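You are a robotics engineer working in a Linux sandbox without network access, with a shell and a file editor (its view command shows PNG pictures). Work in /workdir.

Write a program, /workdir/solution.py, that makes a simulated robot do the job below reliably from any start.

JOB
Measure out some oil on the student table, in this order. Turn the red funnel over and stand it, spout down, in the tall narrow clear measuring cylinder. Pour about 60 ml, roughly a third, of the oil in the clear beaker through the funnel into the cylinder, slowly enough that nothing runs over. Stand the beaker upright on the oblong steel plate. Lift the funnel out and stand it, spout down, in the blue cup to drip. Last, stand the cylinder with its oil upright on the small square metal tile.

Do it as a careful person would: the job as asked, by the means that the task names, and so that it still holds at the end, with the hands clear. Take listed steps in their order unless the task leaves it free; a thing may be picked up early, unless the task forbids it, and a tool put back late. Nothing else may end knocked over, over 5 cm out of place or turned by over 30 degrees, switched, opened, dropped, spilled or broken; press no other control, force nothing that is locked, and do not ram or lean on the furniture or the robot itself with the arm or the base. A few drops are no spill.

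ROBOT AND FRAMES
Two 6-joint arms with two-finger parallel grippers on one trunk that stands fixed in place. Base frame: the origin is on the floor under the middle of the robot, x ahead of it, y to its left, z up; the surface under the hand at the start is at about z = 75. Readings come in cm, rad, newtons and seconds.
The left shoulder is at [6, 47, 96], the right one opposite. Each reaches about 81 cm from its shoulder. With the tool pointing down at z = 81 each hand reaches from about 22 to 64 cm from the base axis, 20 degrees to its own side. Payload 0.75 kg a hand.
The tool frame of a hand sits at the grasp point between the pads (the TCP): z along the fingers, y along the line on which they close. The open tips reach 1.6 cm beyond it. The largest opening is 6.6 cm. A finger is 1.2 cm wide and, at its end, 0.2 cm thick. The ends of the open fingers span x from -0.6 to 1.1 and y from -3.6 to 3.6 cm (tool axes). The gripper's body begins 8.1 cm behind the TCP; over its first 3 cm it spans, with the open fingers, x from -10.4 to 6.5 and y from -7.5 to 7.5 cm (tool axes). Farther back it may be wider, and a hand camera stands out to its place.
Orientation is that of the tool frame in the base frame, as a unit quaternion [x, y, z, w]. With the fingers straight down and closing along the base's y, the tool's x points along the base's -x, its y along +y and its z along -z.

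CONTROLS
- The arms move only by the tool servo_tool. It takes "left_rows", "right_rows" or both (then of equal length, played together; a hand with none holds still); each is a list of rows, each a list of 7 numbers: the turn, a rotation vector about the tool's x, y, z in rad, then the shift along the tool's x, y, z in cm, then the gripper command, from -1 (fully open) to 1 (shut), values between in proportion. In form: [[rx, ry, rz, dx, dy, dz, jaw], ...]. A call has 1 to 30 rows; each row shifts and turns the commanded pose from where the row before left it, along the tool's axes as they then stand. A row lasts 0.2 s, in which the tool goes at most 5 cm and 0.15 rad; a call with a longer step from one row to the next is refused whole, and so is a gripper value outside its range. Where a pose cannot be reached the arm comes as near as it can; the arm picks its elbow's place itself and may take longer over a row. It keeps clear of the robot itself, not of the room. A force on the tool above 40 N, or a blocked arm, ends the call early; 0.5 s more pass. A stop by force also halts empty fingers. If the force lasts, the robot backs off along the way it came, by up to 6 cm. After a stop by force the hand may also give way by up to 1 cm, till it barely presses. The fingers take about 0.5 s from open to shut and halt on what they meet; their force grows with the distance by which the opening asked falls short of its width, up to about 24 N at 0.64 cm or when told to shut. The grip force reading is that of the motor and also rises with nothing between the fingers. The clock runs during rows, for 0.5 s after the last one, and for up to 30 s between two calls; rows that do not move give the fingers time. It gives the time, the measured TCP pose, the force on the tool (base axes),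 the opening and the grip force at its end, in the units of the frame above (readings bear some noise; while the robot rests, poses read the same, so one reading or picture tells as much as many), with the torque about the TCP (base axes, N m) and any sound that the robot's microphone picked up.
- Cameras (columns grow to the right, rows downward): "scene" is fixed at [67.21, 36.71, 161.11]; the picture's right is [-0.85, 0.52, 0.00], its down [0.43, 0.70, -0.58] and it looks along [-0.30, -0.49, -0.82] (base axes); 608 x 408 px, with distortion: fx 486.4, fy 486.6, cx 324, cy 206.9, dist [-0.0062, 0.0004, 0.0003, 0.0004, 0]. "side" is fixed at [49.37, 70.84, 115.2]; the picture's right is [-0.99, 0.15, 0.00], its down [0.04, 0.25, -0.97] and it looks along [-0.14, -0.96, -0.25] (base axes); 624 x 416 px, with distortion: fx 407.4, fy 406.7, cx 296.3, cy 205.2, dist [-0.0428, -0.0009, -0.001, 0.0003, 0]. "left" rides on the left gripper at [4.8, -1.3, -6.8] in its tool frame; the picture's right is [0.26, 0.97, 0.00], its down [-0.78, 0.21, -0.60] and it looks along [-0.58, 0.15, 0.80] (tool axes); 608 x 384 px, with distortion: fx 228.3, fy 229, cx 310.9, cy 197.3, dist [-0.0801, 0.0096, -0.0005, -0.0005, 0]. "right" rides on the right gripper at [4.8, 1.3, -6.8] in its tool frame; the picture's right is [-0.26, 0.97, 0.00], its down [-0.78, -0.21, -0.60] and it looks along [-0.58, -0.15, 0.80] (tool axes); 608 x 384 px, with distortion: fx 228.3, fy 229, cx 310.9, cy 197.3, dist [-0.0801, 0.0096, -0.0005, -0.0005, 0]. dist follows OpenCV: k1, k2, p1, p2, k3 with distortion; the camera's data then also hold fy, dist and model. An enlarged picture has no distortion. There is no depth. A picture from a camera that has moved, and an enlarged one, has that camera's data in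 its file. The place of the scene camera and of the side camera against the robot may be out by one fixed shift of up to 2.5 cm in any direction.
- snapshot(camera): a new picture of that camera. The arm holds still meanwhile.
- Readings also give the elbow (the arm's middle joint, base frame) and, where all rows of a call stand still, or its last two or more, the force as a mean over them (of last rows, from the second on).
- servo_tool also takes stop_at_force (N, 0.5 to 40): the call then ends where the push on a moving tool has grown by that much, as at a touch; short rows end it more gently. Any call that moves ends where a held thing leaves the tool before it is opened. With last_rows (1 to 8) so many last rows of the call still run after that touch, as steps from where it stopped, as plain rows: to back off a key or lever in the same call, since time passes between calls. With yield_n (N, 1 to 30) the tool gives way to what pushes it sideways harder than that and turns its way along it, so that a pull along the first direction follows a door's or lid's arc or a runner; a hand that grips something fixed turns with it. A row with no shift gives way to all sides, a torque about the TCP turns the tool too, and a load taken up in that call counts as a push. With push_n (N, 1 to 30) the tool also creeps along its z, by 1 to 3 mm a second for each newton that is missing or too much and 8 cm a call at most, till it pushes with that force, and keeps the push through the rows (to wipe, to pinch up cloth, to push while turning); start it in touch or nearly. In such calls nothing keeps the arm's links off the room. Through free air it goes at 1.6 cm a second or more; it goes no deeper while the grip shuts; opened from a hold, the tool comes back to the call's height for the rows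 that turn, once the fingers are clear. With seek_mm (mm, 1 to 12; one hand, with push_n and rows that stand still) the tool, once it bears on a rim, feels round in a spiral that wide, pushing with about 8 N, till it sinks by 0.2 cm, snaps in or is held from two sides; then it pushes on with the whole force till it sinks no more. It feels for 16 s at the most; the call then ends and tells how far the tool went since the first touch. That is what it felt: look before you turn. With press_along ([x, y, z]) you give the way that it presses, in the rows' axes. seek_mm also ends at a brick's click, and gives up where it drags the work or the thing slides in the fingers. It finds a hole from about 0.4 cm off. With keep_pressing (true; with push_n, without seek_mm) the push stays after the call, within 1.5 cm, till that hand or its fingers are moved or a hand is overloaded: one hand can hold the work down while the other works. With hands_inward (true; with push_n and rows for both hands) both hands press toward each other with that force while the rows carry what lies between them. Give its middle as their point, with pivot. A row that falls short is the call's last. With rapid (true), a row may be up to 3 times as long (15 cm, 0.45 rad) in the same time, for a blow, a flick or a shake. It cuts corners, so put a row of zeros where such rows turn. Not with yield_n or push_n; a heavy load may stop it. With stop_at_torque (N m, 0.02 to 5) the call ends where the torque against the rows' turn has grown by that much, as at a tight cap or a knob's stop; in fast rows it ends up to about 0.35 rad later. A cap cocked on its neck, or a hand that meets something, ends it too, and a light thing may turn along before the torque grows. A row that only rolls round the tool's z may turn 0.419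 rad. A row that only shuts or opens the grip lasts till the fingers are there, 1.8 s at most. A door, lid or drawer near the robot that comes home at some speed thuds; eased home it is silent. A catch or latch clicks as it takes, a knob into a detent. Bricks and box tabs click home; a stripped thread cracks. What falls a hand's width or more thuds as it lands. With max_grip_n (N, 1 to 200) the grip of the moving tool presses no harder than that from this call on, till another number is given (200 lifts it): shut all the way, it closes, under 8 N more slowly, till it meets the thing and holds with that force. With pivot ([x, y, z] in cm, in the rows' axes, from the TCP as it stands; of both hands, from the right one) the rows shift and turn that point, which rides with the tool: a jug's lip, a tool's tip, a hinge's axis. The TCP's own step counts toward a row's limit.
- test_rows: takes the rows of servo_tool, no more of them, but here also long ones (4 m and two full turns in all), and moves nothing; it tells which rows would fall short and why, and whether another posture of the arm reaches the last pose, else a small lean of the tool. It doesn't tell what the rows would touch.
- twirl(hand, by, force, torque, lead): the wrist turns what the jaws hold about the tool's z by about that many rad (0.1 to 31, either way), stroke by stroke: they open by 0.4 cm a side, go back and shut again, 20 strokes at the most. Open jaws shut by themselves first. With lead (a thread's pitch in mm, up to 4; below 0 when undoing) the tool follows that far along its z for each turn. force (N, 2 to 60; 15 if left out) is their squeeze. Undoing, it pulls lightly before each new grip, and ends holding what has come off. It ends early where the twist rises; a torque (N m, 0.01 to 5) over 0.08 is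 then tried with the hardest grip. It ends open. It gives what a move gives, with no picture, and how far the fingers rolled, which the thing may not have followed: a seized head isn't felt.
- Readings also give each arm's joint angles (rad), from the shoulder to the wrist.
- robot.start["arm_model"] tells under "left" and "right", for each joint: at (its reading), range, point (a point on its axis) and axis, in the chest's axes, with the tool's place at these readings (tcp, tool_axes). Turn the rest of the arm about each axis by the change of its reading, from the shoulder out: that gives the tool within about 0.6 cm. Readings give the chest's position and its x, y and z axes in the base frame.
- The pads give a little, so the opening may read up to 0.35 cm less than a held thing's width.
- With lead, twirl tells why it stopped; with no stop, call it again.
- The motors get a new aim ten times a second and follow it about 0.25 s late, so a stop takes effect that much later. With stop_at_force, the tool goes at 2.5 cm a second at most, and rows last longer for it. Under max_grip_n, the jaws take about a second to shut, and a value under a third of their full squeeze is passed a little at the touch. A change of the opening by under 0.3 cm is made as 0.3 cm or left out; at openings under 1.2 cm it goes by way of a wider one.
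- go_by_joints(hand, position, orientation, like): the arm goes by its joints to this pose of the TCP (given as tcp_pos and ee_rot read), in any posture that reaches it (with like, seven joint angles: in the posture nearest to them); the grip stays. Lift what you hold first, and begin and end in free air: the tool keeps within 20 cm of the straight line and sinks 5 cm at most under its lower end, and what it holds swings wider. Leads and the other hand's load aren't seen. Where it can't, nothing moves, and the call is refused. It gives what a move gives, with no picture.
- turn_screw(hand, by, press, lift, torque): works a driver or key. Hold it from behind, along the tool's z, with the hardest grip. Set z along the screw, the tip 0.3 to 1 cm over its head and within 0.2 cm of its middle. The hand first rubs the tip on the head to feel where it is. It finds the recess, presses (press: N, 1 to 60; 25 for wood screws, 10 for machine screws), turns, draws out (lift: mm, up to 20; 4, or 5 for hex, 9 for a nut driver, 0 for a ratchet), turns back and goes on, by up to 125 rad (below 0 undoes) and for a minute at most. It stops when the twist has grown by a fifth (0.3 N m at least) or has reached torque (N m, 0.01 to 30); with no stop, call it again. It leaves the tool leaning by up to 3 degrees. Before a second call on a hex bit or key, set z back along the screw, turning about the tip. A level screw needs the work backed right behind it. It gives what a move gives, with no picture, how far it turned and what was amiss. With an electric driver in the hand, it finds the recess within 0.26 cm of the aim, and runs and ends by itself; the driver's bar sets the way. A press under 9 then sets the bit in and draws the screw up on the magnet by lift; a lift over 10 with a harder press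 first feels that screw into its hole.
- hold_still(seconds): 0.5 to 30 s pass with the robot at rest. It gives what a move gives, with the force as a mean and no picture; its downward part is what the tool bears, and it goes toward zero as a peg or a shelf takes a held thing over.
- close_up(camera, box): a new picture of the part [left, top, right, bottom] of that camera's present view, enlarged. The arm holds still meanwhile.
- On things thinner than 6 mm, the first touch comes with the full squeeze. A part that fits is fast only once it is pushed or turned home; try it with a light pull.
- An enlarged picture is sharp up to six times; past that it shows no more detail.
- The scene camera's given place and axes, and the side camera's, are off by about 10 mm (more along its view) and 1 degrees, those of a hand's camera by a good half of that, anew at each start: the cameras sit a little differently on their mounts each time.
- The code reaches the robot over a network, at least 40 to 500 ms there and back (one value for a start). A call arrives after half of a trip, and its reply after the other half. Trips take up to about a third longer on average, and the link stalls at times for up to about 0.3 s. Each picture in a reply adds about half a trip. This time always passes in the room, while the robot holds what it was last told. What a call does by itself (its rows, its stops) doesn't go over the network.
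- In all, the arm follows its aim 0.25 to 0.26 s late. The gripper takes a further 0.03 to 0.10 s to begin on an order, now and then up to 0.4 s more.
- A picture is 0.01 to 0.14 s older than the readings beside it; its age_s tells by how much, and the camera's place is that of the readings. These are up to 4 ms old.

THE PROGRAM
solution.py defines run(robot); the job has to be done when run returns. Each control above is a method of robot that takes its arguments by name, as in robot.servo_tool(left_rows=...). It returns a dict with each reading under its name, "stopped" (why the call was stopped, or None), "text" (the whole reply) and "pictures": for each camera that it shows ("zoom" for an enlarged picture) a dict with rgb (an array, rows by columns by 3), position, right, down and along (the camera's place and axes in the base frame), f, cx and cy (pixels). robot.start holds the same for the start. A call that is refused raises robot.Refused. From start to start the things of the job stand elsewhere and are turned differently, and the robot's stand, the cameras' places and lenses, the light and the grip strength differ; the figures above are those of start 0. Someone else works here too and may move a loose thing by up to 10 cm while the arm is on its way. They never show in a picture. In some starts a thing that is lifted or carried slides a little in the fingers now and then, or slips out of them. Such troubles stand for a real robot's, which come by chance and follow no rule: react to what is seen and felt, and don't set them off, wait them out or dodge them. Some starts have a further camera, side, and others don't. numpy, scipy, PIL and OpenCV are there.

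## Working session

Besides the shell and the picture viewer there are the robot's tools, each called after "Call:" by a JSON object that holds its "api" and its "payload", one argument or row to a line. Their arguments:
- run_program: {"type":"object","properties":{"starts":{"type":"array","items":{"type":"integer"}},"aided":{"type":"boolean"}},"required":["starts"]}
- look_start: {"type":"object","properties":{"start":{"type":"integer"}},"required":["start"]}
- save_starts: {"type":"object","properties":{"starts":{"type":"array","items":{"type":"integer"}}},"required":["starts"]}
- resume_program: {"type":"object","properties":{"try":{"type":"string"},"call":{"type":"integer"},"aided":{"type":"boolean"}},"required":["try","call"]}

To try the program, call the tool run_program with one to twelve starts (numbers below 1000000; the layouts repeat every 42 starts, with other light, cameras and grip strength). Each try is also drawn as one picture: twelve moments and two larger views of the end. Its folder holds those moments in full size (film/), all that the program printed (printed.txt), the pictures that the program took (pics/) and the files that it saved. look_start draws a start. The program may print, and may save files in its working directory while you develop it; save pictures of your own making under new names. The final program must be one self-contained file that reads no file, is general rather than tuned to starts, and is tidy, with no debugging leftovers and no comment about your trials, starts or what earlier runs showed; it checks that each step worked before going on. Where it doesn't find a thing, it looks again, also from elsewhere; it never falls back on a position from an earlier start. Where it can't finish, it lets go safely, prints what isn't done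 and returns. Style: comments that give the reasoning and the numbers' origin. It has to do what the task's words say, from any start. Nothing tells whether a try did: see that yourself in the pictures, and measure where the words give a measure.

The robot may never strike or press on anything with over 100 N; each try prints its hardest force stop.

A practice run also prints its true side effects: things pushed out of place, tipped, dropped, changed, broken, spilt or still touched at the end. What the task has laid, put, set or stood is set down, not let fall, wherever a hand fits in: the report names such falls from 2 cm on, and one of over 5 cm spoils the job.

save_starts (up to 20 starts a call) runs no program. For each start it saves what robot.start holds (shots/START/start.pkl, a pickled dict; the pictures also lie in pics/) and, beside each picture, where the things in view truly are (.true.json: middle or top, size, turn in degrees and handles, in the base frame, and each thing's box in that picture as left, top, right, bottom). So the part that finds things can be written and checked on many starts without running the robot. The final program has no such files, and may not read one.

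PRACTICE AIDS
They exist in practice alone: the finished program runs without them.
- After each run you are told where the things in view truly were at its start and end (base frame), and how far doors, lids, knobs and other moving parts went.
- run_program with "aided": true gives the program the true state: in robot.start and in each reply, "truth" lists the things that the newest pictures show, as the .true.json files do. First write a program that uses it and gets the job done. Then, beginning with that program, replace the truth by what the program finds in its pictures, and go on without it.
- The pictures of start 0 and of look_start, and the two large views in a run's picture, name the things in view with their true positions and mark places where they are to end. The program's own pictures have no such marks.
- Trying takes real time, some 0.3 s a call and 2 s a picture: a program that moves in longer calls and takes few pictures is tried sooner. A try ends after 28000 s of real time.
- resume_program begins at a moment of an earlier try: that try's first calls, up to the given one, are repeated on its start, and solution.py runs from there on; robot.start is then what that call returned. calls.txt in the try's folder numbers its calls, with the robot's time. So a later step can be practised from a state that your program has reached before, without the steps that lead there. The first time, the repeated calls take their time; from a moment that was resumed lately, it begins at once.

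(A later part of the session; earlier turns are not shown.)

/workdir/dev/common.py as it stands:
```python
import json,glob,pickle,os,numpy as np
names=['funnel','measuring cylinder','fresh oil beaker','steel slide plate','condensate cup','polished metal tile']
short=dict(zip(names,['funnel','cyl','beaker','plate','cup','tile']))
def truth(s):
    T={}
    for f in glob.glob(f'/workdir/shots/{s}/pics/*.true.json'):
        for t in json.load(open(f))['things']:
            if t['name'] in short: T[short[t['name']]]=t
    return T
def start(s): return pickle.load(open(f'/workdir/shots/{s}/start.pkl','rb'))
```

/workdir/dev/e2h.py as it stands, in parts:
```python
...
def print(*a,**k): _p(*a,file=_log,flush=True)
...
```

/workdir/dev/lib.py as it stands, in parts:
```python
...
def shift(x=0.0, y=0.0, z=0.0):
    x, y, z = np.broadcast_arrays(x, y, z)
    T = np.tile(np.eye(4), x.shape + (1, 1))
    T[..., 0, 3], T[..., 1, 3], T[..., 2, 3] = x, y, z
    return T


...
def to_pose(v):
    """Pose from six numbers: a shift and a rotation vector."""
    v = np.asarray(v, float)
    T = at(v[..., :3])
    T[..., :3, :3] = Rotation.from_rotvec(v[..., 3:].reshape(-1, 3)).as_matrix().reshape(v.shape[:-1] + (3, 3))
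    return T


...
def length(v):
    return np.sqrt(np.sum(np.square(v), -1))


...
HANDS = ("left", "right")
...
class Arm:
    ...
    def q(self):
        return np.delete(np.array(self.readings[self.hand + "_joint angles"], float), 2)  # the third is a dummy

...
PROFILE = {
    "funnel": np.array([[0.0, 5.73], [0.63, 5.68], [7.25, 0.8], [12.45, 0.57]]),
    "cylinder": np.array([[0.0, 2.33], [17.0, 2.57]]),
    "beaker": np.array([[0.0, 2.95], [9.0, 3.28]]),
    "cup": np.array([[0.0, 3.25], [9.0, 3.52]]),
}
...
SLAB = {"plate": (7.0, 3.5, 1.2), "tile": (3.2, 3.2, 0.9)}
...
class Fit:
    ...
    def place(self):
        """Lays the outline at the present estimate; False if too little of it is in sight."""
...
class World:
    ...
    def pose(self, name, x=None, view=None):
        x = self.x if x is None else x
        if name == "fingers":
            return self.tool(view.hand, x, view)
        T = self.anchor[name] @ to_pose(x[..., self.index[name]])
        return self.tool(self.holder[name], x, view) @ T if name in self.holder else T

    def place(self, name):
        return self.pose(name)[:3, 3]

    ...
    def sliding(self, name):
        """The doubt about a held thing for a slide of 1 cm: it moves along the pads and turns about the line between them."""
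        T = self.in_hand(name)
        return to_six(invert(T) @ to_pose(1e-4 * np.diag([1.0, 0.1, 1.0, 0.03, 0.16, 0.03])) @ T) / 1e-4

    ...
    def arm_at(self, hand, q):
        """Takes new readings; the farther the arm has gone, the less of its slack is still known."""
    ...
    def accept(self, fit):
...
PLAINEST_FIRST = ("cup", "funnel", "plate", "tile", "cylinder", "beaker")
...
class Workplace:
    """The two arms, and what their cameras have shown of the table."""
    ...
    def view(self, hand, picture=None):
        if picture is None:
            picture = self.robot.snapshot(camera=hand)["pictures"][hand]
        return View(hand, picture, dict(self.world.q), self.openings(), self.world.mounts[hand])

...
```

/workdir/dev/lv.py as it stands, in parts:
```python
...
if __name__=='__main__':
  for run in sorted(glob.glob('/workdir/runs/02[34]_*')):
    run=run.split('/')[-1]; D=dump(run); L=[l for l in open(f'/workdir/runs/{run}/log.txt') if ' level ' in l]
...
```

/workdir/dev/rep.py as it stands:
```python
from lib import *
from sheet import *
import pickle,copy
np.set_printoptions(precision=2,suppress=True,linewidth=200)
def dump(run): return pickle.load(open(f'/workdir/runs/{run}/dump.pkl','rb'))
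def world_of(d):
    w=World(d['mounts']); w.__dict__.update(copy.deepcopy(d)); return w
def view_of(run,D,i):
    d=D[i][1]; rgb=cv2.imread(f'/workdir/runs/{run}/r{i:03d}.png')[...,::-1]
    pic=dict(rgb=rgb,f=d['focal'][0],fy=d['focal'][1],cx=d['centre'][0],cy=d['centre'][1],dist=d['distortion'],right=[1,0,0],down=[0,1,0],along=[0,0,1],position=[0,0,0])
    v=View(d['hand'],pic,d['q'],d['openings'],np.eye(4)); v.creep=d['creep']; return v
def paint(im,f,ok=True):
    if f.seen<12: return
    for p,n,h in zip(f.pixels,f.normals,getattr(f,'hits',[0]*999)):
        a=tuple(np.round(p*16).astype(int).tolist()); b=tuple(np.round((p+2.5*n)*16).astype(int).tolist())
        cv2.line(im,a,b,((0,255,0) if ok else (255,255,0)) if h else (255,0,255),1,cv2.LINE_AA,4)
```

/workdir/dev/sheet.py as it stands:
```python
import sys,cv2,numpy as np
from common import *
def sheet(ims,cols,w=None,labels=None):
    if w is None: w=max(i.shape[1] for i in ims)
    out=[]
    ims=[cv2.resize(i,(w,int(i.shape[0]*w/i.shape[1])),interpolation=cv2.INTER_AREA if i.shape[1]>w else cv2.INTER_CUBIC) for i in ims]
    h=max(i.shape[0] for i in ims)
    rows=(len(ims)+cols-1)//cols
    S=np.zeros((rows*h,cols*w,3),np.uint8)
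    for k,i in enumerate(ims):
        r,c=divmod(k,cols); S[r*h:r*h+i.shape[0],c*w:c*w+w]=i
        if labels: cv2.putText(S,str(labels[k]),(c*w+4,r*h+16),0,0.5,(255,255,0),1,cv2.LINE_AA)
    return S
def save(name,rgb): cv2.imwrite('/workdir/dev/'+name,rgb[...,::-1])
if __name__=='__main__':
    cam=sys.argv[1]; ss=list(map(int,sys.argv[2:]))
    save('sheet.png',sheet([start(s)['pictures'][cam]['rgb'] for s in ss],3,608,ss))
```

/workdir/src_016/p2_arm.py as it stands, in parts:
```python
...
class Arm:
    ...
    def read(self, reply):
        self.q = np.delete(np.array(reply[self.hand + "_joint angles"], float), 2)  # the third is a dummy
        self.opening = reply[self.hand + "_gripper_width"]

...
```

View /workdir/dev/s1.png

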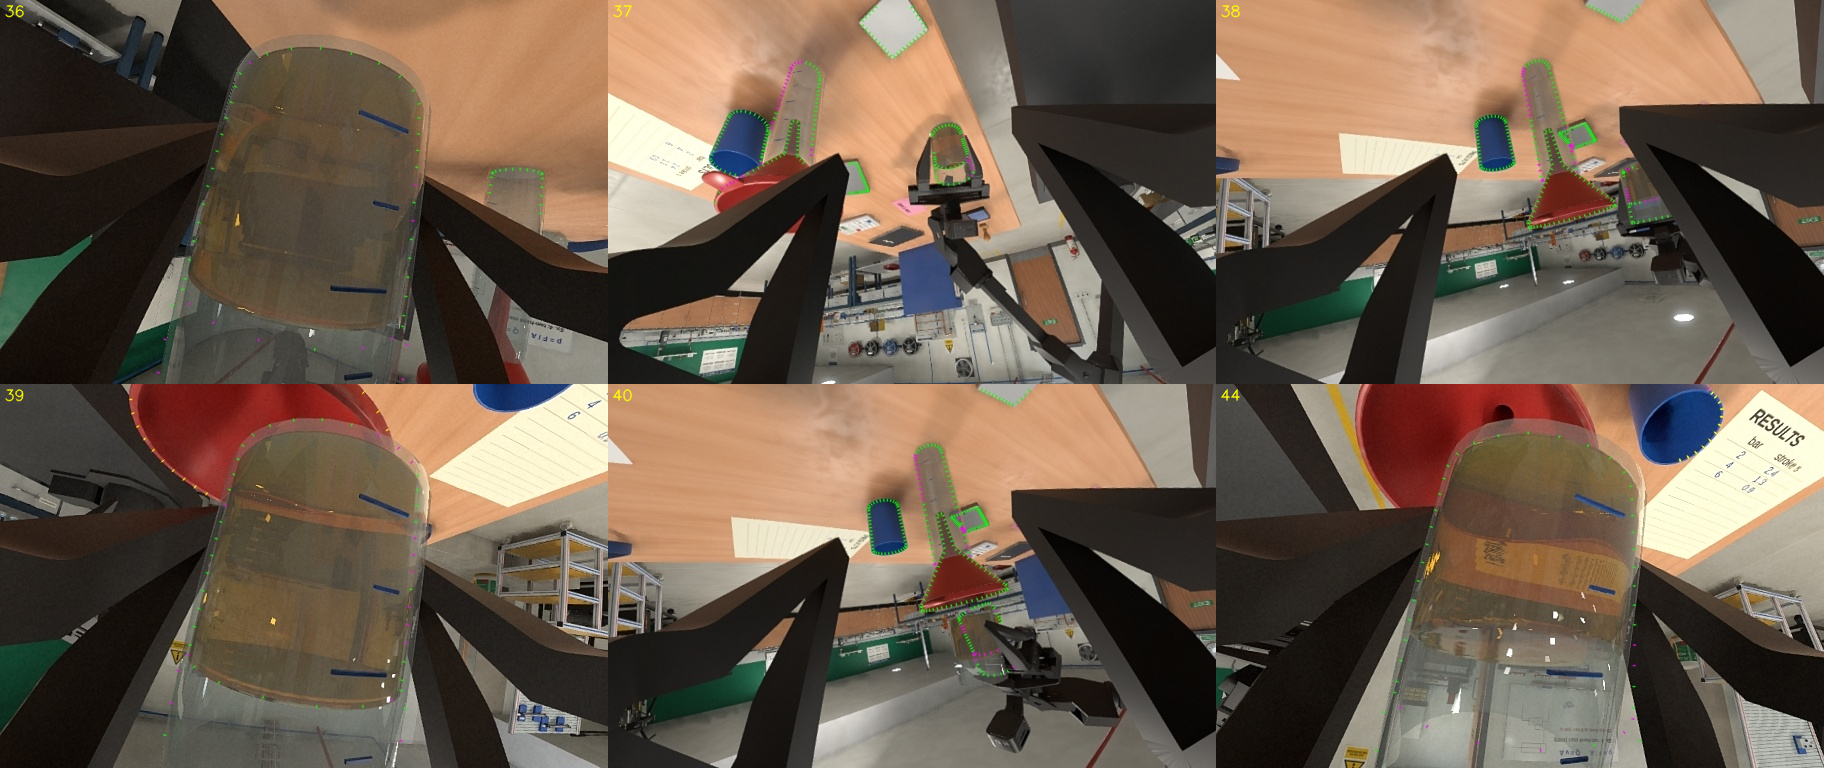

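```bash
cd /workdir/runs; grep -n -B3 "err  bea" 023_start268/log.txt | cut -c1-170 | head -60; echo; for f in 02[34]_*/log.txt; do grep -B1 "^   err  bea" $f | grep -o "bea!\?\*\? [0-9]*/[0-9]*" | tr '\n' ' ' | cut -c1-10 >/dev/null; echo -n "$f " ; grep "^   err  bea" $f | sed 's/.*bea \[\(.*\)\] tilt \([0-9]*\/[0-9]*\).*/\2/' | tr '\n' ' '; echo -n " | cyl "; grep "^   err  cyl" $f | sed 's/.*cyl \[\(.*\)\] tilt \([0-9]*\/[0-9]*\).*/\2/' | tr '\n' ' '; echo; done
```

```text
82-  [122] shut left 6.26 miss 0.19
83-   v44 l  pla!* 13/13 pla!* 13/13 til* 40/40 cyl!* 13/15 cyl!* 13/15 bea* 37/51
84-   v45 r  cup* 43/49 fun* 53/53 pla* 52/52 cyl* 45/48 bea* 50/53
85:   err  bea [ 0.91 -0.16 -0.03] tilt 7/8 z74.9
86-  [126] go r [ 0.28  0.29  1.63  0.81  1.12 -1.68] tcp [ 48. -22.  98.] miss 0.71
87-  [128] go l [ 0.62  0.5   1.41 -0.3   0.35  0.16] tcp [59. 11. 98.] miss 0.44
88-   v46 r  cup* 24/26 fun* 70/70 pla* 52/52 til* 32/32 cyl* 52/54 bea* 38/51
89:   err  bea [ 0.84 -0.3  -0.06] tilt 8/8 z90.6
90-  [130] go l [ 0.72  0.37  1.28  0.34  0.75 -0.53] tcp [ 49.   4. 106.] miss 0.31
91-   v47 l  bea* 39/48
92-   v48 r  cup* 24/26 fun* 70/70 pla* 52/52 til* 32/32 cyl* 51/54 bea* 48/57
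93:   err  bea [ 1.03 -0.58  0.26] tilt 5/3 z99.0
--
105-  [163] go l [ 0.46  0.67  1.04  0.59  0.72 -0.85] tcp [ 63.  11. 100.] miss 0.35
106-   v50 r  cyl* 39/42
107-   v59 r  cup* 19/22 fun* 68/70 pla* 52/52 cyl* 20/21 bea* 44/55
108:   err  bea [ 0.93 -0.78  0.02] tilt 4/7 z92.4
109-  [165] go l [ 0.32  0.95  0.93  0.8   0.63 -1.07] tcp [70. 18. 88.] miss 0.60
110-   v60 l  cup* 21/21 bea* 34/44
111-   v61 r  cup* 20/22 fun* 69/70 pla* 52/52 cyl* 20/21 bea* 51/54
112:   err  bea [ 1.09 -0.28 -0.06] tilt 5/8 z80.3
113-   v62 l  bea* 37/45
114-   v63 r  cup* 20/22 fun* 68/70 pla* 41/41 cyl* 20/21 bea* 49/51
115:   err  bea [ 0.93 -0.48 -0.05] tilt 1/3 z77.7

023_start252/log.txt 1/0 2/4 3/2 1/6 8/5 1/3  | cyl 2/1 3/1 1/3 3/3 1/0 1/0 1/0 0/1 
023_start268/log.txt 7/8 8/8 5/3 4/7 5/8 1/3  | cyl 7/9 7/8 2/2 1/1 1/0 1/0 0/1 0/1 
023_start303/log.txt 1/1 1/1 2/2 6/2 3/2 1/2  | cyl 2/1 4/4 1/1 1/1 1/1 3/1 1/2 0/1 
023_start306/log.txt 0/1 7/7 3/2 1/3 3/4 1/1  | cyl 1/1 1/1 1/1 1/3 
023_start317/log.txt 1/1 2/2 0/0 1/1 1/1 0/0  | cyl 1/1 2/1 2/2 2/3 
023_start333/log.txt 5/0 9/4 9/5 1/5 2/4 5/6  | cyl 1/1 4/4 7/1 6/8 
023_start340/log.txt 1/0 2/1 2/0 1/2 3/3 0/1  | cyl 5/1 3/4 3/4 1/2 
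023_start347/log.txt 1/1 6/7 3/1 6/4 3/4 1/2  | cyl 1/0 1/0 1/1 1/1 
023_start359/log.txt 0/0 8/8 1/2 1/1 1/1 1/0  | cyl 0/0 1/0 1/0 0/1 
023_start371/log.txt 1/1 1/0 3/3 4/1 1/6 2/5 1/4  | cyl 1/1 7/1 1/1 0/1 
024_start400/log.txt 3/0 2/4 2/2 5/5 0/2 0/3  | cyl 1/1 2/0 1/1 1/2 
024_start401/log.txt 1/0 6/6 6/6 6/5 6/5 1/0 4/5 0/1 0/1 0/1 0/1 0/1  | cyl 
024_start402/log.txt 1/1 3/3 1/1 1/1 0/0 1/0  | cyl 1/1 3/3 2/2 1/1 
024_start403/log.txt 1/1 3/2 1/1 0/1 1/0 3/5  | cyl 1/1 7/1 2/1 0/1 1/1 0/0 0/0 1/0 1/0 1/1 0/1 
024_start404/log.txt 1/1 2/2 2/2 2/1 3/2 0/2  | cyl 1/1 7/8 0/1 0/1 
024_start405/log.txt  | cyl 
024_start406/log.txt 2/1 2/2 3/0 3/1 3/1 1/2 1/3 0/2 0/2  | cyl 0/1 4/1 2/1 1/1 
024_start407/log.txt 1/1 0/0 1/1 1/0 0/0 1/0 3/3 1/0 1/0 1/0 1/1 0/2  | cyl 1/1 2/3 2/3 3/3 3/3 0/0 0/1 
024_start408/log.txt 1/0 1/2 22/2 17/23 18/23 5/7 3/3 1/3 0/3  | cyl 1/1 8/8 1/1 1/0 9/10 1/1 1/1 
024_start409/log.txt 1/1 2/3 4/1 10/8 9/6 2/4  | cyl 0/1 1/1 0/1 1/1 0/1 
```

```bash
cd /workdir/dev; cat rp.py; cat mock.py | head -120; cat mm.sh
```

```text
# replay of the filter over dumped views, from the beaker pick on
from rep import *
import sys,lib
def centre_of(w,n):
    T=w.pose(n); h=SLAB[n][2]/2 if n in SLAB else PROFILE[n][-1,0]/2
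    return (T@[0,0,h,1.])[:3],np.degrees(np.arccos(min(1,abs(T[2,2]))))
CASES={}
def load(run):
    run='016_start'+run; D=dump(run)
    held=[k for k,d in enumerate(D) if 'beaker' in d[2]['holder']]
    i0=[k for k in held if k-1 not in held][-1]
    return D,i0,{j:view_of(run,D,j) for j in range(i0-1,held[-1]+1) if D[j][1]['focal'][0]<400}
def replay(run,verbose=True):
    if run not in CASES: CASES[run]=load(run)
    D,i0,V=CASES[run]
    w=world_of(D[i0-1][2]); w.gauge_beaker([V[i0-1]],0.6); fill=w.fill['beaker']
    W=Workplace.__new__(Workplace); W.world=w=world_of(D[i0][2]); w.fill['beaker']=fill; o=f'{run} fill {fill:.2f}'; pend=0; E=[]
    for j,v in V.items():
        if j<i0: continue
        for h in HANDS: w.arm_at(h,v.q[h])
        if D[j][2]['fill']['cylinder']!=w.fill['cylinder']:
            w.fill['cylinder']=D[j][2]['fill']['cylinder']+.25; D[j][2]['fill']['cylinder']=w.fill['cylinder']
            for k in V:
                if k>j: D[k][2]['fill']['cylinder']=w.fill['cylinder']
            w.fill['beaker']=np.interp(np.interp(fill,LEVELS,volumes('beaker'))-{'264':84,'256':68,'275':66,'281':61,'272':84,'261':77,'268':45}[run],volumes('beaker'),LEVELS); pend=1
        if v.hand==w.holder['beaker'] and pend: o+=' fill %.2f'%w.fill['beaker']; w.gauge_beaker([v],0.6); pend=0; o+='>%.2f'%w.fill['beaker']
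        for name in sorted(PLAINEST_FIRST,key=w.holder.__contains__):
            f=W.sight(v,name)
            if name=='beaker': fb=f
        t=D[j][3]['beaker']; c,tl=centre_of(w,'beaker')
        off=centre_of(w,'plate')[0]-D[j][3]['plate']['centre']; e=c-t["centre"]-off*[1,1,0]
        o+=f' | {v.hand[0]} {fb.quality:.2f} {length(e[:2]):.1f} {e[2]:.1f} {tl:.0f}/{t["tilt"]}'; E.append([fb.quality,length(e[:2]),abs(e[2]),abs(tl-t['tilt'])])
    if verbose: print(o)
    return E
RUNS='264 268 281 256 275 272 261'.split()
if __name__=='__main__':
    E=np.vstack([replay(r) for r in RUNS]); print(E.mean(0),E.max(0))
# kinematic mock: the world model is the truth
import lib,sys,time,traceback,resource
from lib import *
from common import truth,start
np.set_printoptions(precision=2,suppress=True,linewidth=200)
lib.SAG*=0; lib.FRICTION*=0; lib.FRICTION_PER_LOAD*=0
class Robot:
    class Refused(Exception): pass
    def __init__(s,st): s.start=st; s.calls=0; s.t=0; s.pics=0
    def hold_still(s,seconds): s.t+=seconds
    def close_up(s,**k): s.pics+=1; return {'pictures':{'zoom':None}}
LOG=[]
def send(a,commands,jaw):
    J=a.robot.job; w=J.world; a.robot.calls+=1; a.robot.t+=0.2*len(commands)+1
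    jaw=np.atleast_1d(jaw)[-1]
    if np.abs(commands-a.q).max()>1e-6:
        p=Planner(w,a.hand,a.q,J.openings(),None)
        sp=p.spheres(commands,a.opening); g=gap_between(sp,p.other_arm).min()
        J.worst['arms']=min(J.worst['arms'],g); J.worst['room']=min(J.worst['room'],joint_room(commands).min())
        J.worst['body']=min(J.worst['body'],p.gap_to_things(sp[...,10:,:],list(p.things)).min())
        J.worst['table']=min(J.worst['table'],(sp[...,2]-sp[...,3]).min()-TABLE)
        if p.load and p.load[0] in GLASSES and not J.dosing: J.worst['lean']=min(J.worst['lean'],-np.degrees(np.arccos((p.tool(commands)@p.load[1])[:,2,2].min().clip(-1,1))))
        J.worst['elbow']=min(J.worst['elbow'],commands[:,2].min())
    a.command=commands[-1].copy(); a.jaw=jaw; a.readings[a.hand+'_joint angles']=np.insert(a.command,2,0)
    a.readings[a.hand+'_gripper_width']=(1-jaw)/2*6.6 if jaw<0.99 else np.mean(J.grips[a.hand].widths)
def jump(a,q): a.readings[a.hand+'_joint angles']=np.insert(q,2,0); a.goal=a.q; a.command=a.q
World.gauge_beaker=lambda *a:None
Arm.send=send; Arm.jump=jump
class M(Job):
    dosing=False
    def survey(s):
        for h,a in s.arms.items(): a.jump(overlook(h,*OVERLOOKS[-1]))
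        s.sync()
        for n,t in s.T.items():
            n={'cyl':'cylinder'}.get(n,n); T=shift(t['centre'][0],t['centre'][1],75)@turn(Z,np.radians(t['yaw']))
            if n=='funnel': T=T@shift(x=-1.0)
            s.world.put(n,T,0.1*STANDING)
        s.world.tab_votes[0]=5; s.world.lost=set()
    def look(s,*h): s.robot.pics+=len(h); return set(THINGS),set()
    def sight(s,*a): pass
    def view(s,hand,p=None):
        v=View(hand,s.robot.start['pictures'][hand],dict(s.world.q),s.openings(),s.world.mounts[hand]); v.creep=np.eye(4); return v
    def dose(s,hand,*a):
        s.dosing=True; s.maxt=0; LOG.append('dose:'+hand[0]); Job.dose(s,hand,*a); s.dosing=False
    def ranked(s,m):
        r=Job.ranked(s,m); f=sys._getframe(1).f_code.co_name; f=sys._getframe(2).f_code.co_name if f=='choose' else f if f!='pick' else '<listcomp>'
        if r and f!='<listcomp>': LOG.append(f'{f[:5]}{m[r[0]]:.0f}')
        return r
    def pick(s,n,g,o): LOG.append('|'+n[:3]); Job.pick(s,n,g,o); LOG.append(s.world.holder[n][0].upper())
    def attempt(s,a):
        try: a(); return True
        except Trouble as t: LOG.append(f'\n      TROUBLE {t} @{[f.name for f in traceback.extract_tb(sys.exc_info()[2])][2:]}'); return False
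def level(*a):
    J=CUR[0]; J.maxt=max(J.maxt,np.arccos(J.world.pose('beaker')[2,2].clip(-1,1)))
    return np.interp(max(J.true_oil-beaker_holds(J.maxt),0),volumes('cylinder'),LEVELS)+MENISCUS
lib.oil_level=level
CUR=[None]
def go(k,T=None):
    r=Robot(start(k)); J=M(r); r.job=J; CUR[0]=J; J.T=T or truth(k); J.true_oil=135; J.worst=dict(arms=99,room=9,body=99,table=99,lean=0,elbow=9)
    if len(J.T)<6: print(k,'incomplete truth',list(J.T)); return
    LOG.clear(); t0=time.time(); print(k,end=' ')
    try: J.run()
    except Exception: print(traceback.format_exc()[-800:])
    print('   ',' '.join(LOG),'\n    ',' '.join(f'{a} {b:.2f}' for a,b in J.worst.items()),f'calls {r.calls} pics {r.pics} t {r.t:.0f} cpu {time.time()-t0:.0f} MB',resource.getrusage(0).ru_maxrss//1024,flush=True)
if __name__=='__main__':
    for k in map(int,sys.argv[1:]): go(k)
sed -e 's/ watch[0-9]*//g; s/funne-\?[0-9]* //g' $1 | awk '{printf "%s%s", (/^[0-9]/?"\n":" "), $0}' | sed -e 's/  */ /g; s/Poured about//; s/All is done.//; s/calls.*cpu/cpu/'
```

```bash
cd /workdir/dev; cat > rp2.py <<'EOF'
# replay of held-glass episodes of runs 023/024 under different sight policies
from rep import *
import sys,lib,glob
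def centre_of(w,n):
    T=w.pose(n); h=SLAB[n][2]/2 if n in SLAB else PROFILE[n][-1,0]/2
    return (T@[0,0,h,1.])[:3],np.degrees(np.arccos(min(1,abs(T[2,2]))))
def episodes(name):
    for run in sorted(glob.glob('/workdir/runs/02[34]_*')):
        run=run.split('/')[-1]; D=dump(run); held=[k for k,d in enumerate(D) if name in d[2]['holder']]
        for i0 in [k for k in held if k-1 not in held]:
            ks=[]; k=i0
            while k in held:
                if D[k][1]['focal'][0]<400: ks.append(k)
                k+=1
            if any(D[k][2]['lost'] for k in ks) or len(ks)<6: continue
            yield run,D,ks
def sight(w,view,name,pol):
    own=w.holder[name]==view.hand; best=None
    slides,enough,gain=pol(name,own)
    for slide,needed in zip(slides,enough):
        fit=w.fit(view,name,slide*w.sliding(name))
        if best is None or fit.matched>best.matched+4 and fit.quality>best.quality+0.08 and fit.quality>gain: best=fit
        if best.share<0.25 or best.quality>needed: break
    if best.good: w.accept(best)
    return best
S4=(0.12,0.5,1.5,3.5)
POL={'A':lambda n,own:(S4,(0.8,0.8,0.55,0),0) if own else (S4,(0.55,0.55,0.55,0),0),
     'B':lambda n,own:(S4,(0.8,0.8,0.55,0),0) if own else (S4[:1] if n=='beaker' else S4,(0.55,0.55,0.55,0),0),
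     'C':lambda n,own:(S4,(0.8,0.8,0.55,0),0) if own else (S4,(0.55,0.55,0.55,0),0.75),
     'D':lambda n,own:(S4,(0.8,0.8,0.55,0),0.65) if own else (S4,(0.8,0.8,0.8,0),0.75),
     'E':lambda n,own:(S4,(0.8,0.8,0.7,0),0.7) if own else (S4,(0.8,0.8,0.8,0),0.8)}
def replay(run,D,ks,V,name,pol,kick=None):
    W=Workplace.__new__(Workplace); W.world=w=world_of(D[ks[0]][2]); E=[]
    for i,j in enumerate(ks):
        v=V[j]; w.fill=dict(D[j][2]['fill'])
        for h in HANDS: w.arm_at(h,v.q[h])
        if kick is not None and i==kick[0]: w.anchor[name]=to_pose(kick[1])@w.anchor[name]@shift(z=kick[2])
        for n in PLAINEST_FIRST:
            if n not in w.holder and n not in D[j][2]['lost'] and length(w.place(n)-world_of(D[j][2]).place(n))<2: W.sight(v,n)
        f=sight(w,v,name,POL[pol])
        t=D[j][3][name]; c,tl=centre_of(w,name)
        off=centre_of(w,'cup')[0]-D[j][3]['cup']['centre']; e=c-t["centre"]-off*[1,1,0]
        E.append([f.quality,length(e),abs(tl-t['tilt']),v.hand==w.holder[name]])
    return np.array(E)
if __name__=='__main__':
    name=sys.argv[1]; R={p:[] for p in POL}; K={p:[] for p in POL}; rng=np.random.default_rng(0)
    for run,D,ks in episodes(name):
        V={j:view_of(run,D,j) for j in ks}; o=run[-3:]
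        # the first pair of views after the third view gets a belief kick, as a slide would
        i=[i for i in range(3,len(ks)-1) if V[ks[i]].hand==D[ks[0]][2]['holder'][name] and V[ks[i+1]].hand!=V[ks[i]].hand][0]
        kick=(i,[0,0,0,0,rng.choice([-1,1])*rng.uniform(0,0.25),0],rng.uniform(0.5,2.5))
        for p in POL:
            E=replay(run,D,ks,V,name,p); far=E[:,3]==0; R[p].append(E[far]); F=replay(run,D,ks[:i+2],V,name,p,kick); K[p].append(F[-1])
            o+=f' | {p} {E[far,1].max():.1f} {E[far,2].max():.0f} k{F[-1,1]:.1f} {F[-1,2]:.0f}'
        print(o,'kick %.2f %.1f'%(kick[1][4],kick[2]),flush=True)
    for p in POL: print(p,np.vstack(R[p]).mean(0)[:3],np.vstack(R[p]).max(0)[1:3],np.mean(K[p],0)[1:3],np.max(K[p],0)[1:3])
EOF
(python rp2.py beaker > o1.txt 2>&1 &  python rp2.py cylinder > o2.txt 2>&1; wait); cat o1.txt o2.txt
```

```text
Traceback (most recent call last):
  File "/workdir/dev/rp2.py", line 47, in <module>
    for run,D,ks in episodes(name):
                    ~~~~~~~~^^^^^^
  File "/workdir/dev/rp2.py", line 15, in episodes
    if any(D[k][2]['lost'] for k in ks) or len(ks)<6: continue
       ~~~^^^^^^^^^^^^^^^^^^^^^^^^^^^^^
  File "/workdir/dev/rp2.py", line 15, in <genexpr>
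    if any(D[k][2]['lost'] for k in ks) or len(ks)<6: continue
           ~~~~~~~^^^^^^^^
KeyError: 'lost'
Traceback (most recent call last):
  File "/workdir/dev/rp2.py", line 47, in <module>
    for run,D,ks in episodes(name):
                    ~~~~~~~~^^^^^^
  File "/workdir/dev/rp2.py", line 15, in episodes
    if any(D[k][2]['lost'] for k in ks) or len(ks)<6: continue
       ~~~^^^^^^^^^^^^^^^^^^^^^^^^^^^^^
  File "/workdir/dev/rp2.py", line 15, in <genexpr>
    if any(D[k][2]['lost'] for k in ks) or len(ks)<6: continue
           ~~~~~~~^^^^^^^^
KeyError: 'lost'
```

```bash
cd /workdir/dev; sed -i "s/D\[k\]\[2\]\['lost'\]/D[k][2].get('lost')/; s/D\[j\]\[2\]\['lost'\]/D[j][2].get('lost',())/" rp2.py; export OMP_NUM_THREADS=1; (timeout 560 python rp2.py beaker > o1.txt 2>&1 &  timeout 560 python rp2.py cylinder > o2.txt 2>&1; wait); cat o1.txt o2.txt
```

```text
252 | A 8.7 10 k1.4 2 | B 1.5 5 k1.4 2 | C 1.5 5 k1.4 2 | D 1.2 3 k1.3 2 | E 1.2 3 k1.3 2 kick 0.07 0.6
268 | A 0.4 3 k0.4 2 | B 1.6 5 k3.9 6 | C 0.4 3 k0.4 2 | D 0.5 3 k0.3 2 | E 0.4 6 k0.4 1 kick 0.00 2.1
303 | A 8.3 9 k0.6 2 | B 0.8 1 k0.5 0 | C 0.8 1 k0.5 0 | D 0.8 2 k2.5 9 | E 0.7 3 k2.5 7 kick 0.15 2.0
306 | A 0.6 1 k0.6 1 | B 0.8 1 k0.8 1 | C 0.8 1 k0.8 1 | D 0.8 1 k0.8 1 | E 0.7 1 k2.6 6 kick 0.14 2.4
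317 | A 0.7 3 k0.4 1 | B 0.7 1 k0.4 1 | C 0.7 1 k0.4 1 | D 0.7 1 k2.7 0 | E 0.7 1 k2.7 0 kick -0.00 2.2
333 | A 1.0 2 k0.3 2 | B 1.0 2 k0.8 3 | C 1.0 2 k0.8 3 | D 1.0 2 k0.8 3 | E 1.0 2 k2.3 0 kick 0.01 2.0
340 | A 0.7 2 k0.5 4 | B 0.8 2 k0.5 4 | C 0.8 2 k0.5 4 | D 0.9 6 k1.7 13 | E 0.9 1 k1.7 13 kick 0.22 1.6
347 | A 1.2 11 k0.4 2 | B 0.7 2 k0.7 1 | C 0.7 2 k0.7 1 | D 0.4 1 k1.7 2 | E 0.4 1 k1.7 2 kick -0.07 1.3
359 | A 0.8 1 k2.0 2 | B 0.8 1 k2.0 2 | C 0.8 1 k2.0 2 | D 0.8 1 k0.8 0 | E 0.8 1 k2.3 1 kick -0.03 1.8
371 | A 0.6 3 k0.4 2 | B 0.7 4 k0.7 6 | C 0.7 4 k0.7 6 | D 0.7 4 k2.0 8 | E 0.6 1 k2.0 8 kick -0.16 1.7
400 | A 0.6 3 k0.5 0 | B 4.7 3 k7.2 11 | C 0.6 3 k0.5 0 | D 0.6 3 k0.8 1 | E 0.6 3 k1.4 1 kick 0.25 2.5
402 | A 0.6 1 k0.4 1 | B 0.6 1 k0.4 1 | C 0.6 1 k0.4 1 | D 0.6 1 k0.4 1 | E 0.6 1 k2.0 8 kick -0.17 1.8
403 | A 0.5 5 k0.6 2 | B 0.5 2 k0.6 2 | C 0.5 2 k0.6 2 | D 0.5 2 k0.6 1 | E 0.5 2 k0.5 1 kick 0.10 0.8
404 | A 1.0 2 k0.6 6 | B 1.3 3 k1.6 10 | C 1.3 3 k1.6 10 | D 0.5 1 k1.6 10 | E 0.5 1 k1.6 10 kick 0.18 1.6
408 | A 2.6 22 k2.7 22 | B 0.8 1 k0.9 3 | C 0.8 1 k0.9 3 | D 1.8 2 k0.7 1 | E 1.8 2 k0.8 0 kick -0.12 2.3
409 | A 0.9 3 k0.5 2 | B 0.9 1 k0.8 1 | C 0.9 1 k0.8 1 | D 0.7 1 k1.7 11 | E 0.7 2 k1.7 11 kick -0.23 1.2
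A [0.64 0.8  2.11] [ 8.7 21.9] [0.77 3.18] [ 2.69 21.77]
B [0.57 0.66 1.07] [4.66 5.29] [1.45 3.34] [ 7.24 11.02]
C [0.6  0.57 1.02] [1.48 5.29] [0.81 2.42] [1.95 9.5 ]
D [0.62 0.53 1.02] [1.77 5.86] [1.28 4.05] [ 2.71 12.54]
E [0.62 0.51 0.88] [1.84 5.56] [1.72 4.47] [ 2.71 12.54]
252 | A 0.4 1 k0.4 2 | B 0.4 1 k0.4 2 | C 0.4 1 k0.4 2 | D 0.4 2 k0.4 1 | E 0.4 2 k0.4 0 kick 0.07 0.6
252 | A 0.5 1 k2.3 1 | B 0.5 1 k2.3 1 | C 0.5 1 k2.3 1 | D 0.5 1 k0.4 2 | E 0.5 1 k0.4 2 kick 0.00 2.1
268 | A 0.2 2 k0.1 1 | B 0.2 2 k0.1 1 | C 0.2 2 k0.1 1 | D 1.9 8 k0.3 0 | E 1.9 8 k0.3 0 kick 0.15 2.0
268 | A 0.3 1 k0.2 0 | B 0.3 1 k0.2 0 | C 0.3 1 k2.2 1 | D 0.3 1 k0.2 1 | E 0.3 1 k2.5 7 kick 0.14 2.4
303 | A 0.6 1 k1.6 1 | B 0.6 1 k1.6 1 | C 0.6 1 k1.6 1 | D 0.6 1 k1.6 1 | E 0.6 1 k2.2 6 kick -0.00 2.2
303 | A 0.5 1 k0.8 2 | B 0.5 1 k0.8 2 | C 0.5 1 k0.8 2 | D 0.9 3 k0.7 1 | E 0.4 1 k0.8 2 kick 0.01 2.0
306 | A 0.8 1 k0.3 1 | B 0.8 1 k0.3 1 | C 0.8 1 k0.3 1 | D 0.3 2 k0.4 0 | E 0.3 1 k0.3 1 kick 0.22 1.6
317 | A 1.3 3 k1.1 2 | B 1.3 3 k1.1 2 | C 1.3 3 k1.6 0 | D 3.1 2 k1.6 0 | E 3.1 2 k1.3 3 kick -0.07 1.3
333 | A 1.0 6 k1.0 6 | B 1.0 6 k1.0 6 | C 2.5 5 k2.5 0 | D 0.4 1 k1.9 0 | E 0.4 1 k1.9 0 kick -0.03 1.8
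340 | A 0.5 1 k1.0 6 | B 0.5 1 k1.0 6 | C 0.5 1 k1.0 6 | D 1.1 4 k0.5 3 | E 2.1 9 k0.6 6 kick -0.16 1.7
347 | A 0.3 1 k0.3 1 | B 0.3 1 k0.3 1 | C 0.3 1 k0.3 1 | D 0.3 1 k0.3 1 | E 0.3 1 k0.3 1 kick 0.25 2.5
359 | A 0.4 1 k0.3 2 | B 0.4 1 k0.3 2 | C 0.4 1 k0.3 2 | D 0.4 1 k0.3 2 | E 0.4 1 k0.3 2 kick -0.17 1.8
371 | A 0.6 1 k0.5 0 | B 0.6 1 k0.5 0 | C 0.6 1 k0.5 0 | D 0.8 6 k0.8 1 | E 0.8 6 k0.8 1 kick 0.10 0.8
400 | A 0.4 2 k0.3 0 | B 0.4 2 k0.3 0 | C 4.0 2 k0.8 2 | D 4.0 2 k0.8 2 | E 4.0 2 k0.8 2 kick 0.18 1.6
402 | A 0.3 0 k1.5 3 | B 0.3 0 k1.5 3 | C 0.3 0 k0.4 1 | D 2.2 5 k0.4 1 | E 2.2 5 k2.3 5 kick -0.12 2.3
403 | A 0.6 6 k2.4 8 | B 0.6 6 k2.4 8 | C 0.6 6 k2.4 8 | D 0.6 6 k0.1 2 | E 0.6 6 k3.6 4 kick -0.23 1.2
404 | A 0.3 1 k2.0 4 | B 0.3 1 k2.0 4 | C 0.3 1 k2.0 4 | D 0.3 1 k0.5 0 | E 0.3 1 k0.5 0 kick 0.08 1.7
406 | A 0.9 4 k0.5 1 | B 0.9 4 k0.5 1 | C 0.9 4 k0.5 1 | D 1.2 3 k0.5 1 | E 4.0 4 k0.8 2 kick 0.08 1.3
A [0.78 0.4  0.91] [1.26 6.43] [0.93 2.19] [2.4  7.99]
B [0.78 0.4  0.91] [1.26 6.43] [0.93 2.19] [2.4  7.99]
C [0.77 0.49 0.87] [4.05 6.03] [1.12 1.86] [2.47 7.99]
D [0.79 0.6  1.16] [4.05 8.37] [0.67 1.11] [1.91 2.81]
E [0.79 0.65 1.25] [4.05 9.05] [1.12 2.46] [3.59 6.58]
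```

```bash
cd /workdir/dev; python - <<'EOF'
s=open('rp2.py').read()
a=s.index("POL={"); b=s.index("def replay")
s=s[:a]+'''POL={'F':lambda n,own:(S4,(0.8,0.8,0.55,0),0) if own else (S4,(0.55,0.55,0.55,0),0.7),
     'G':lambda n,own:(S4,(0.8,0.8,0.55,0),0) if own else (S4,(0.7,0.7,0.7,0),0.7),
     'H':lambda n,own:(S4,(0.8,0.8,0.55,0),0) if own else (S4,(0.65,0.65,0.65,0),0.73)}
'''+s[b:]
open('rp2.py','w').write(s)
EOF
export OMP_NUM_THREADS=1; (timeout 560 python rp2.py beaker > o1.txt 2>&1 &  timeout 560 python rp2.py cylinder > o2.txt 2>&1; wait); cat o1.txt o2.txt
```

```text
252 | F 1.5 5 k1.4 2 | G 1.5 5 k1.4 2 | H 1.5 5 k1.4 2 kick 0.07 0.6
268 | F 0.4 3 k0.4 2 | G 0.4 3 k0.3 2 | H 0.4 3 k0.4 2 kick 0.00 2.1
303 | F 0.8 1 k0.5 0 | G 0.7 1 k2.1 4 | H 0.7 1 k2.1 4 kick 0.15 2.0
306 | F 0.8 1 k0.8 1 | G 0.8 1 k0.8 1 | H 0.8 1 k0.8 1 kick 0.14 2.4
317 | F 0.7 1 k0.4 1 | G 0.7 1 k0.4 1 | H 0.7 1 k0.4 1 kick -0.00 2.2
333 | F 1.0 2 k0.8 3 | G 2.1 5 k0.3 4 | H 1.0 2 k0.8 3 kick 0.01 2.0
340 | F 0.8 2 k0.5 4 | G 0.8 2 k0.5 4 | H 0.8 2 k0.5 4 kick 0.22 1.6
347 | F 3.1 14 k0.7 1 | G 3.1 14 k0.7 1 | H 0.7 2 k0.7 1 kick -0.07 1.3
359 | F 0.8 1 k2.0 2 | G 0.8 1 k2.0 2 | H 0.8 1 k2.0 2 kick -0.03 1.8
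371 | F 0.9 4 k0.8 3 | G 0.9 4 k0.8 3 | H 0.8 4 k0.8 3 kick -0.16 1.7
400 | F 0.6 3 k0.5 0 | G 0.6 3 k0.5 0 | H 0.6 3 k0.5 0 kick 0.25 2.5
402 | F 0.6 1 k0.4 1 | G 0.6 1 k0.4 1 | H 0.6 1 k0.4 1 kick -0.17 1.8
403 | F 0.5 2 k0.6 2 | G 0.5 2 k0.6 1 | H 0.5 2 k0.6 2 kick 0.10 0.8
404 | F 1.3 3 k1.6 10 | G 3.9 39 k2.5 6 | H 1.3 3 k1.6 10 kick 0.18 1.6
408 | F 0.8 1 k0.9 3 | G 1.8 2 k0.7 1 | H 1.8 2 k0.7 1 kick -0.12 2.3
409 | F 0.9 6 k0.8 1 | G 0.7 1 k1.4 1 | H 0.9 1 k0.8 1 kick -0.23 1.2
F [0.61 0.59 1.33] [ 3.12 13.97] [0.82 2.18] [1.95 9.5 ]
G [0.63 0.68 2.04] [ 3.89 38.61] [0.96 2.08] [2.48 5.96]
H [0.6  0.58 1.02] [1.77 5.  ] [0.9  2.28] [2.12 9.5 ]
252 | F 0.4 1 k0.4 2 | G 0.2 2 k1.7 4 | H 0.4 1 k0.4 2 kick 0.07 0.6
252 | F 0.5 1 k2.3 1 | G 0.5 1 k0.4 2 | H 0.5 1 k0.4 2 kick 0.00 2.1
268 | F 0.2 2 k0.1 1 | G 0.2 2 k0.1 1 | H 0.2 2 k0.1 1 kick 0.15 2.0
268 | F 0.3 1 k0.2 0 | G 0.3 1 k0.2 0 | H 0.3 1 k0.4 0 kick 0.14 2.4
303 | F 0.6 1 k1.6 1 | G 0.6 1 k1.6 1 | H 0.6 1 k1.6 1 kick -0.00 2.2
303 | F 0.5 1 k0.8 2 | G 0.9 1 k0.5 0 | H 0.5 1 k0.8 2 kick 0.01 2.0
306 | F 0.8 1 k0.3 1 | G 0.3 2 k0.4 0 | H 0.4 1 k0.3 1 kick 0.22 1.6
317 | F 1.3 3 k1.1 2 | G 1.7 1 k1.1 2 | H 1.3 3 k1.1 2 kick -0.07 1.3
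333 | F 1.0 6 k1.0 6 | G 1.0 6 k1.0 6 | H 1.0 6 k1.0 6 kick -0.03 1.8
340 | F 0.5 1 k1.0 6 | G 1.1 4 k0.5 3 | H 0.5 1 k1.0 6 kick -0.16 1.7
347 | F 0.3 1 k0.3 1 | G 0.3 1 k0.3 1 | H 0.3 1 k0.3 1 kick 0.25 2.5
359 | F 0.4 1 k0.3 2 | G 0.4 1 k0.3 2 | H 0.4 1 k0.3 2 kick -0.17 1.8
371 | F 0.6 1 k0.5 0 | G 0.6 1 k0.5 0 | H 0.6 1 k0.5 0 kick 0.10 0.8
400 | F 4.0 2 k0.8 2 | G 4.0 2 k0.8 2 | H 4.0 2 k0.8 2 kick 0.18 1.6
402 | F 0.3 0 k0.4 1 | G 0.3 0 k0.4 1 | H 0.3 0 k0.4 1 kick -0.12 2.3
403 | F 0.6 6 k2.4 8 | G 0.6 6 k0.1 2 | H 0.6 6 k0.1 2 kick -0.23 1.2
404 | F 0.3 1 k2.0 4 | G 0.3 1 k0.5 0 | H 0.3 1 k0.5 0 kick 0.08 1.7
406 | F 0.9 4 k0.5 1 | G 0.9 4 k0.5 1 | H 0.9 4 k0.5 1 kick 0.08 1.3
F [0.77 0.45 0.91] [4.05 6.43] [0.9  2.21] [2.4  7.99]
G [0.79 0.49 0.95] [4.05 6.43] [0.61 1.56] [1.67 5.75]
H [0.78 0.45 0.9 ] [4.05 6.43] [0.59 1.75] [1.64 6.13]
```

```bash
cd /workdir/runs; grep "TRUTH" 02[34]_*/log.txt 016*/log.txt | cut -c1-170 | awk '{print}' | head -70; cat ../dev/ed.py
```

```text
023_start303/log.txt:   TRUTH 27 cylinder [56.1, -11.8, 83.5] -> [56.4, -11.8, 83.5] tilt 1 yaw 11.0 11.0
023_start306/log.txt:   TRUTH 175 funnel [54.8, 10.0, 91.3] -> [55.2, 9.7, 91.7] tilt 175 yaw -125.0 -123.0
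023_start317/log.txt:   TRUTH 161 funnel [56.4, 9.7, 91.2] -> [56.8, 9.4, 91.9] tilt 178 yaw -153.0 -152.0
023_start333/log.txt:   TRUTH 158 funnel [51.1, 9.9, 91.3] -> [51.2, 10.1, 91.2] tilt 176 yaw -138.0 -135.0
023_start340/log.txt:   TRUTH 157 funnel [50.1, -0.7, 91.3] -> [50.4, -0.4, 91.6] tilt 177 yaw -175.0 -177.0
023_start347/log.txt:   TRUTH 164 funnel [35.0, -17.5, 91.3] -> [35.0, -17.3, 91.3] tilt 180 yaw -154.0 -155.0
024_start400/log.txt:   TRUTH 169 funnel [38.8, 10.3, 91.3] -> [38.9, 10.2, 91.4] tilt 176 yaw -74.0 -71.0
024_start402/log.txt:   TRUTH 110 cylinder [40.3, 0.8, 83.5] -> [40.2, 1.1, 83.6] tilt 2 yaw 72.0 72.0
024_start402/log.txt:   TRUTH 111 cylinder [40.2, 1.1, 83.6] -> [40.3, 0.8, 83.5] tilt 0 yaw 72.0 72.0
024_start402/log.txt:   TRUTH 229 funnel [40.9, -0.2, 91.3] -> [41.4, 0.1, 91.9] tilt 175 yaw -63.0 -66.0
024_start403/log.txt:   TRUTH 210 funnel [43.2, 1.8, 91.3] -> [43.2, 1.4, 91.7] tilt 177 yaw -164.0 -164.0
024_start404/log.txt:   TRUTH 265 beaker [62.2, 37.3, 80.7] -> [61.9, 37.3, 80.7] tilt 0 yaw -56.0 -54.0
024_start404/log.txt:   TRUTH 285 funnel [48.2, 3.1, 91.3] -> [48.5, 3.1, 91.8] tilt 177 yaw -7.0 -7.0
024_start406/log.txt:   TRUTH 62 funnel [36.7, -14.2, 81.2] -> [37.0, -14.2, 81.3] tilt 0 yaw -91.0 -92.0
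024_start407/log.txt:   TRUTH 102 beaker [39.8, 28.8, 79.5] -> [39.3, 28.6, 79.5] tilt 0 yaw 130.0 123.0
024_start408/log.txt:   TRUTH 256 tile [29.7, 2.6, 75.4] -> [25.1, -0.4, 75.4] tilt 0 yaw 97.0 114.0
024_start409/log.txt:   TRUTH 236 funnel [45.3, 6.7, 91.2] -> [45.3, 6.7, 91.3] tilt 174 yaw 94.0 96.0
016_start261/log.txt:   TRUTH 269 funnel [38.0, 4.4, 91.3] -> [37.7, 4.5, 91.3] tilt 177 yaw -123.0 -125.0
016_start268/log.txt:   TRUTH 314 cup [73.7, -18.5, 79.5] -> [74.4, -19.3, 79.5] tilt 0 yaw 61.0 63.0
016_start275/log.txt:   TRUTH 166 funnel [56.8, 9.0, 91.3] -> [57.2, 9.0, 91.6] tilt 173 yaw -114.0 -110.0
016_start281/log.txt:   TRUTH 170 funnel [48.0, 23.4, 91.2] -> [48.0, 23.2, 91.4] tilt 174 yaw -155.0 -158.0
def sub(f,a,b,n=1):
    f='/workdir/src/'+f if not f.startswith('/') else f
    s=open(f).read(); assert s.count(a)>=1,(f,a); assert n==0 or s.count(a)==n,(f,a,s.count(a)); open(f,'w').write(s.replace(a,b))
```

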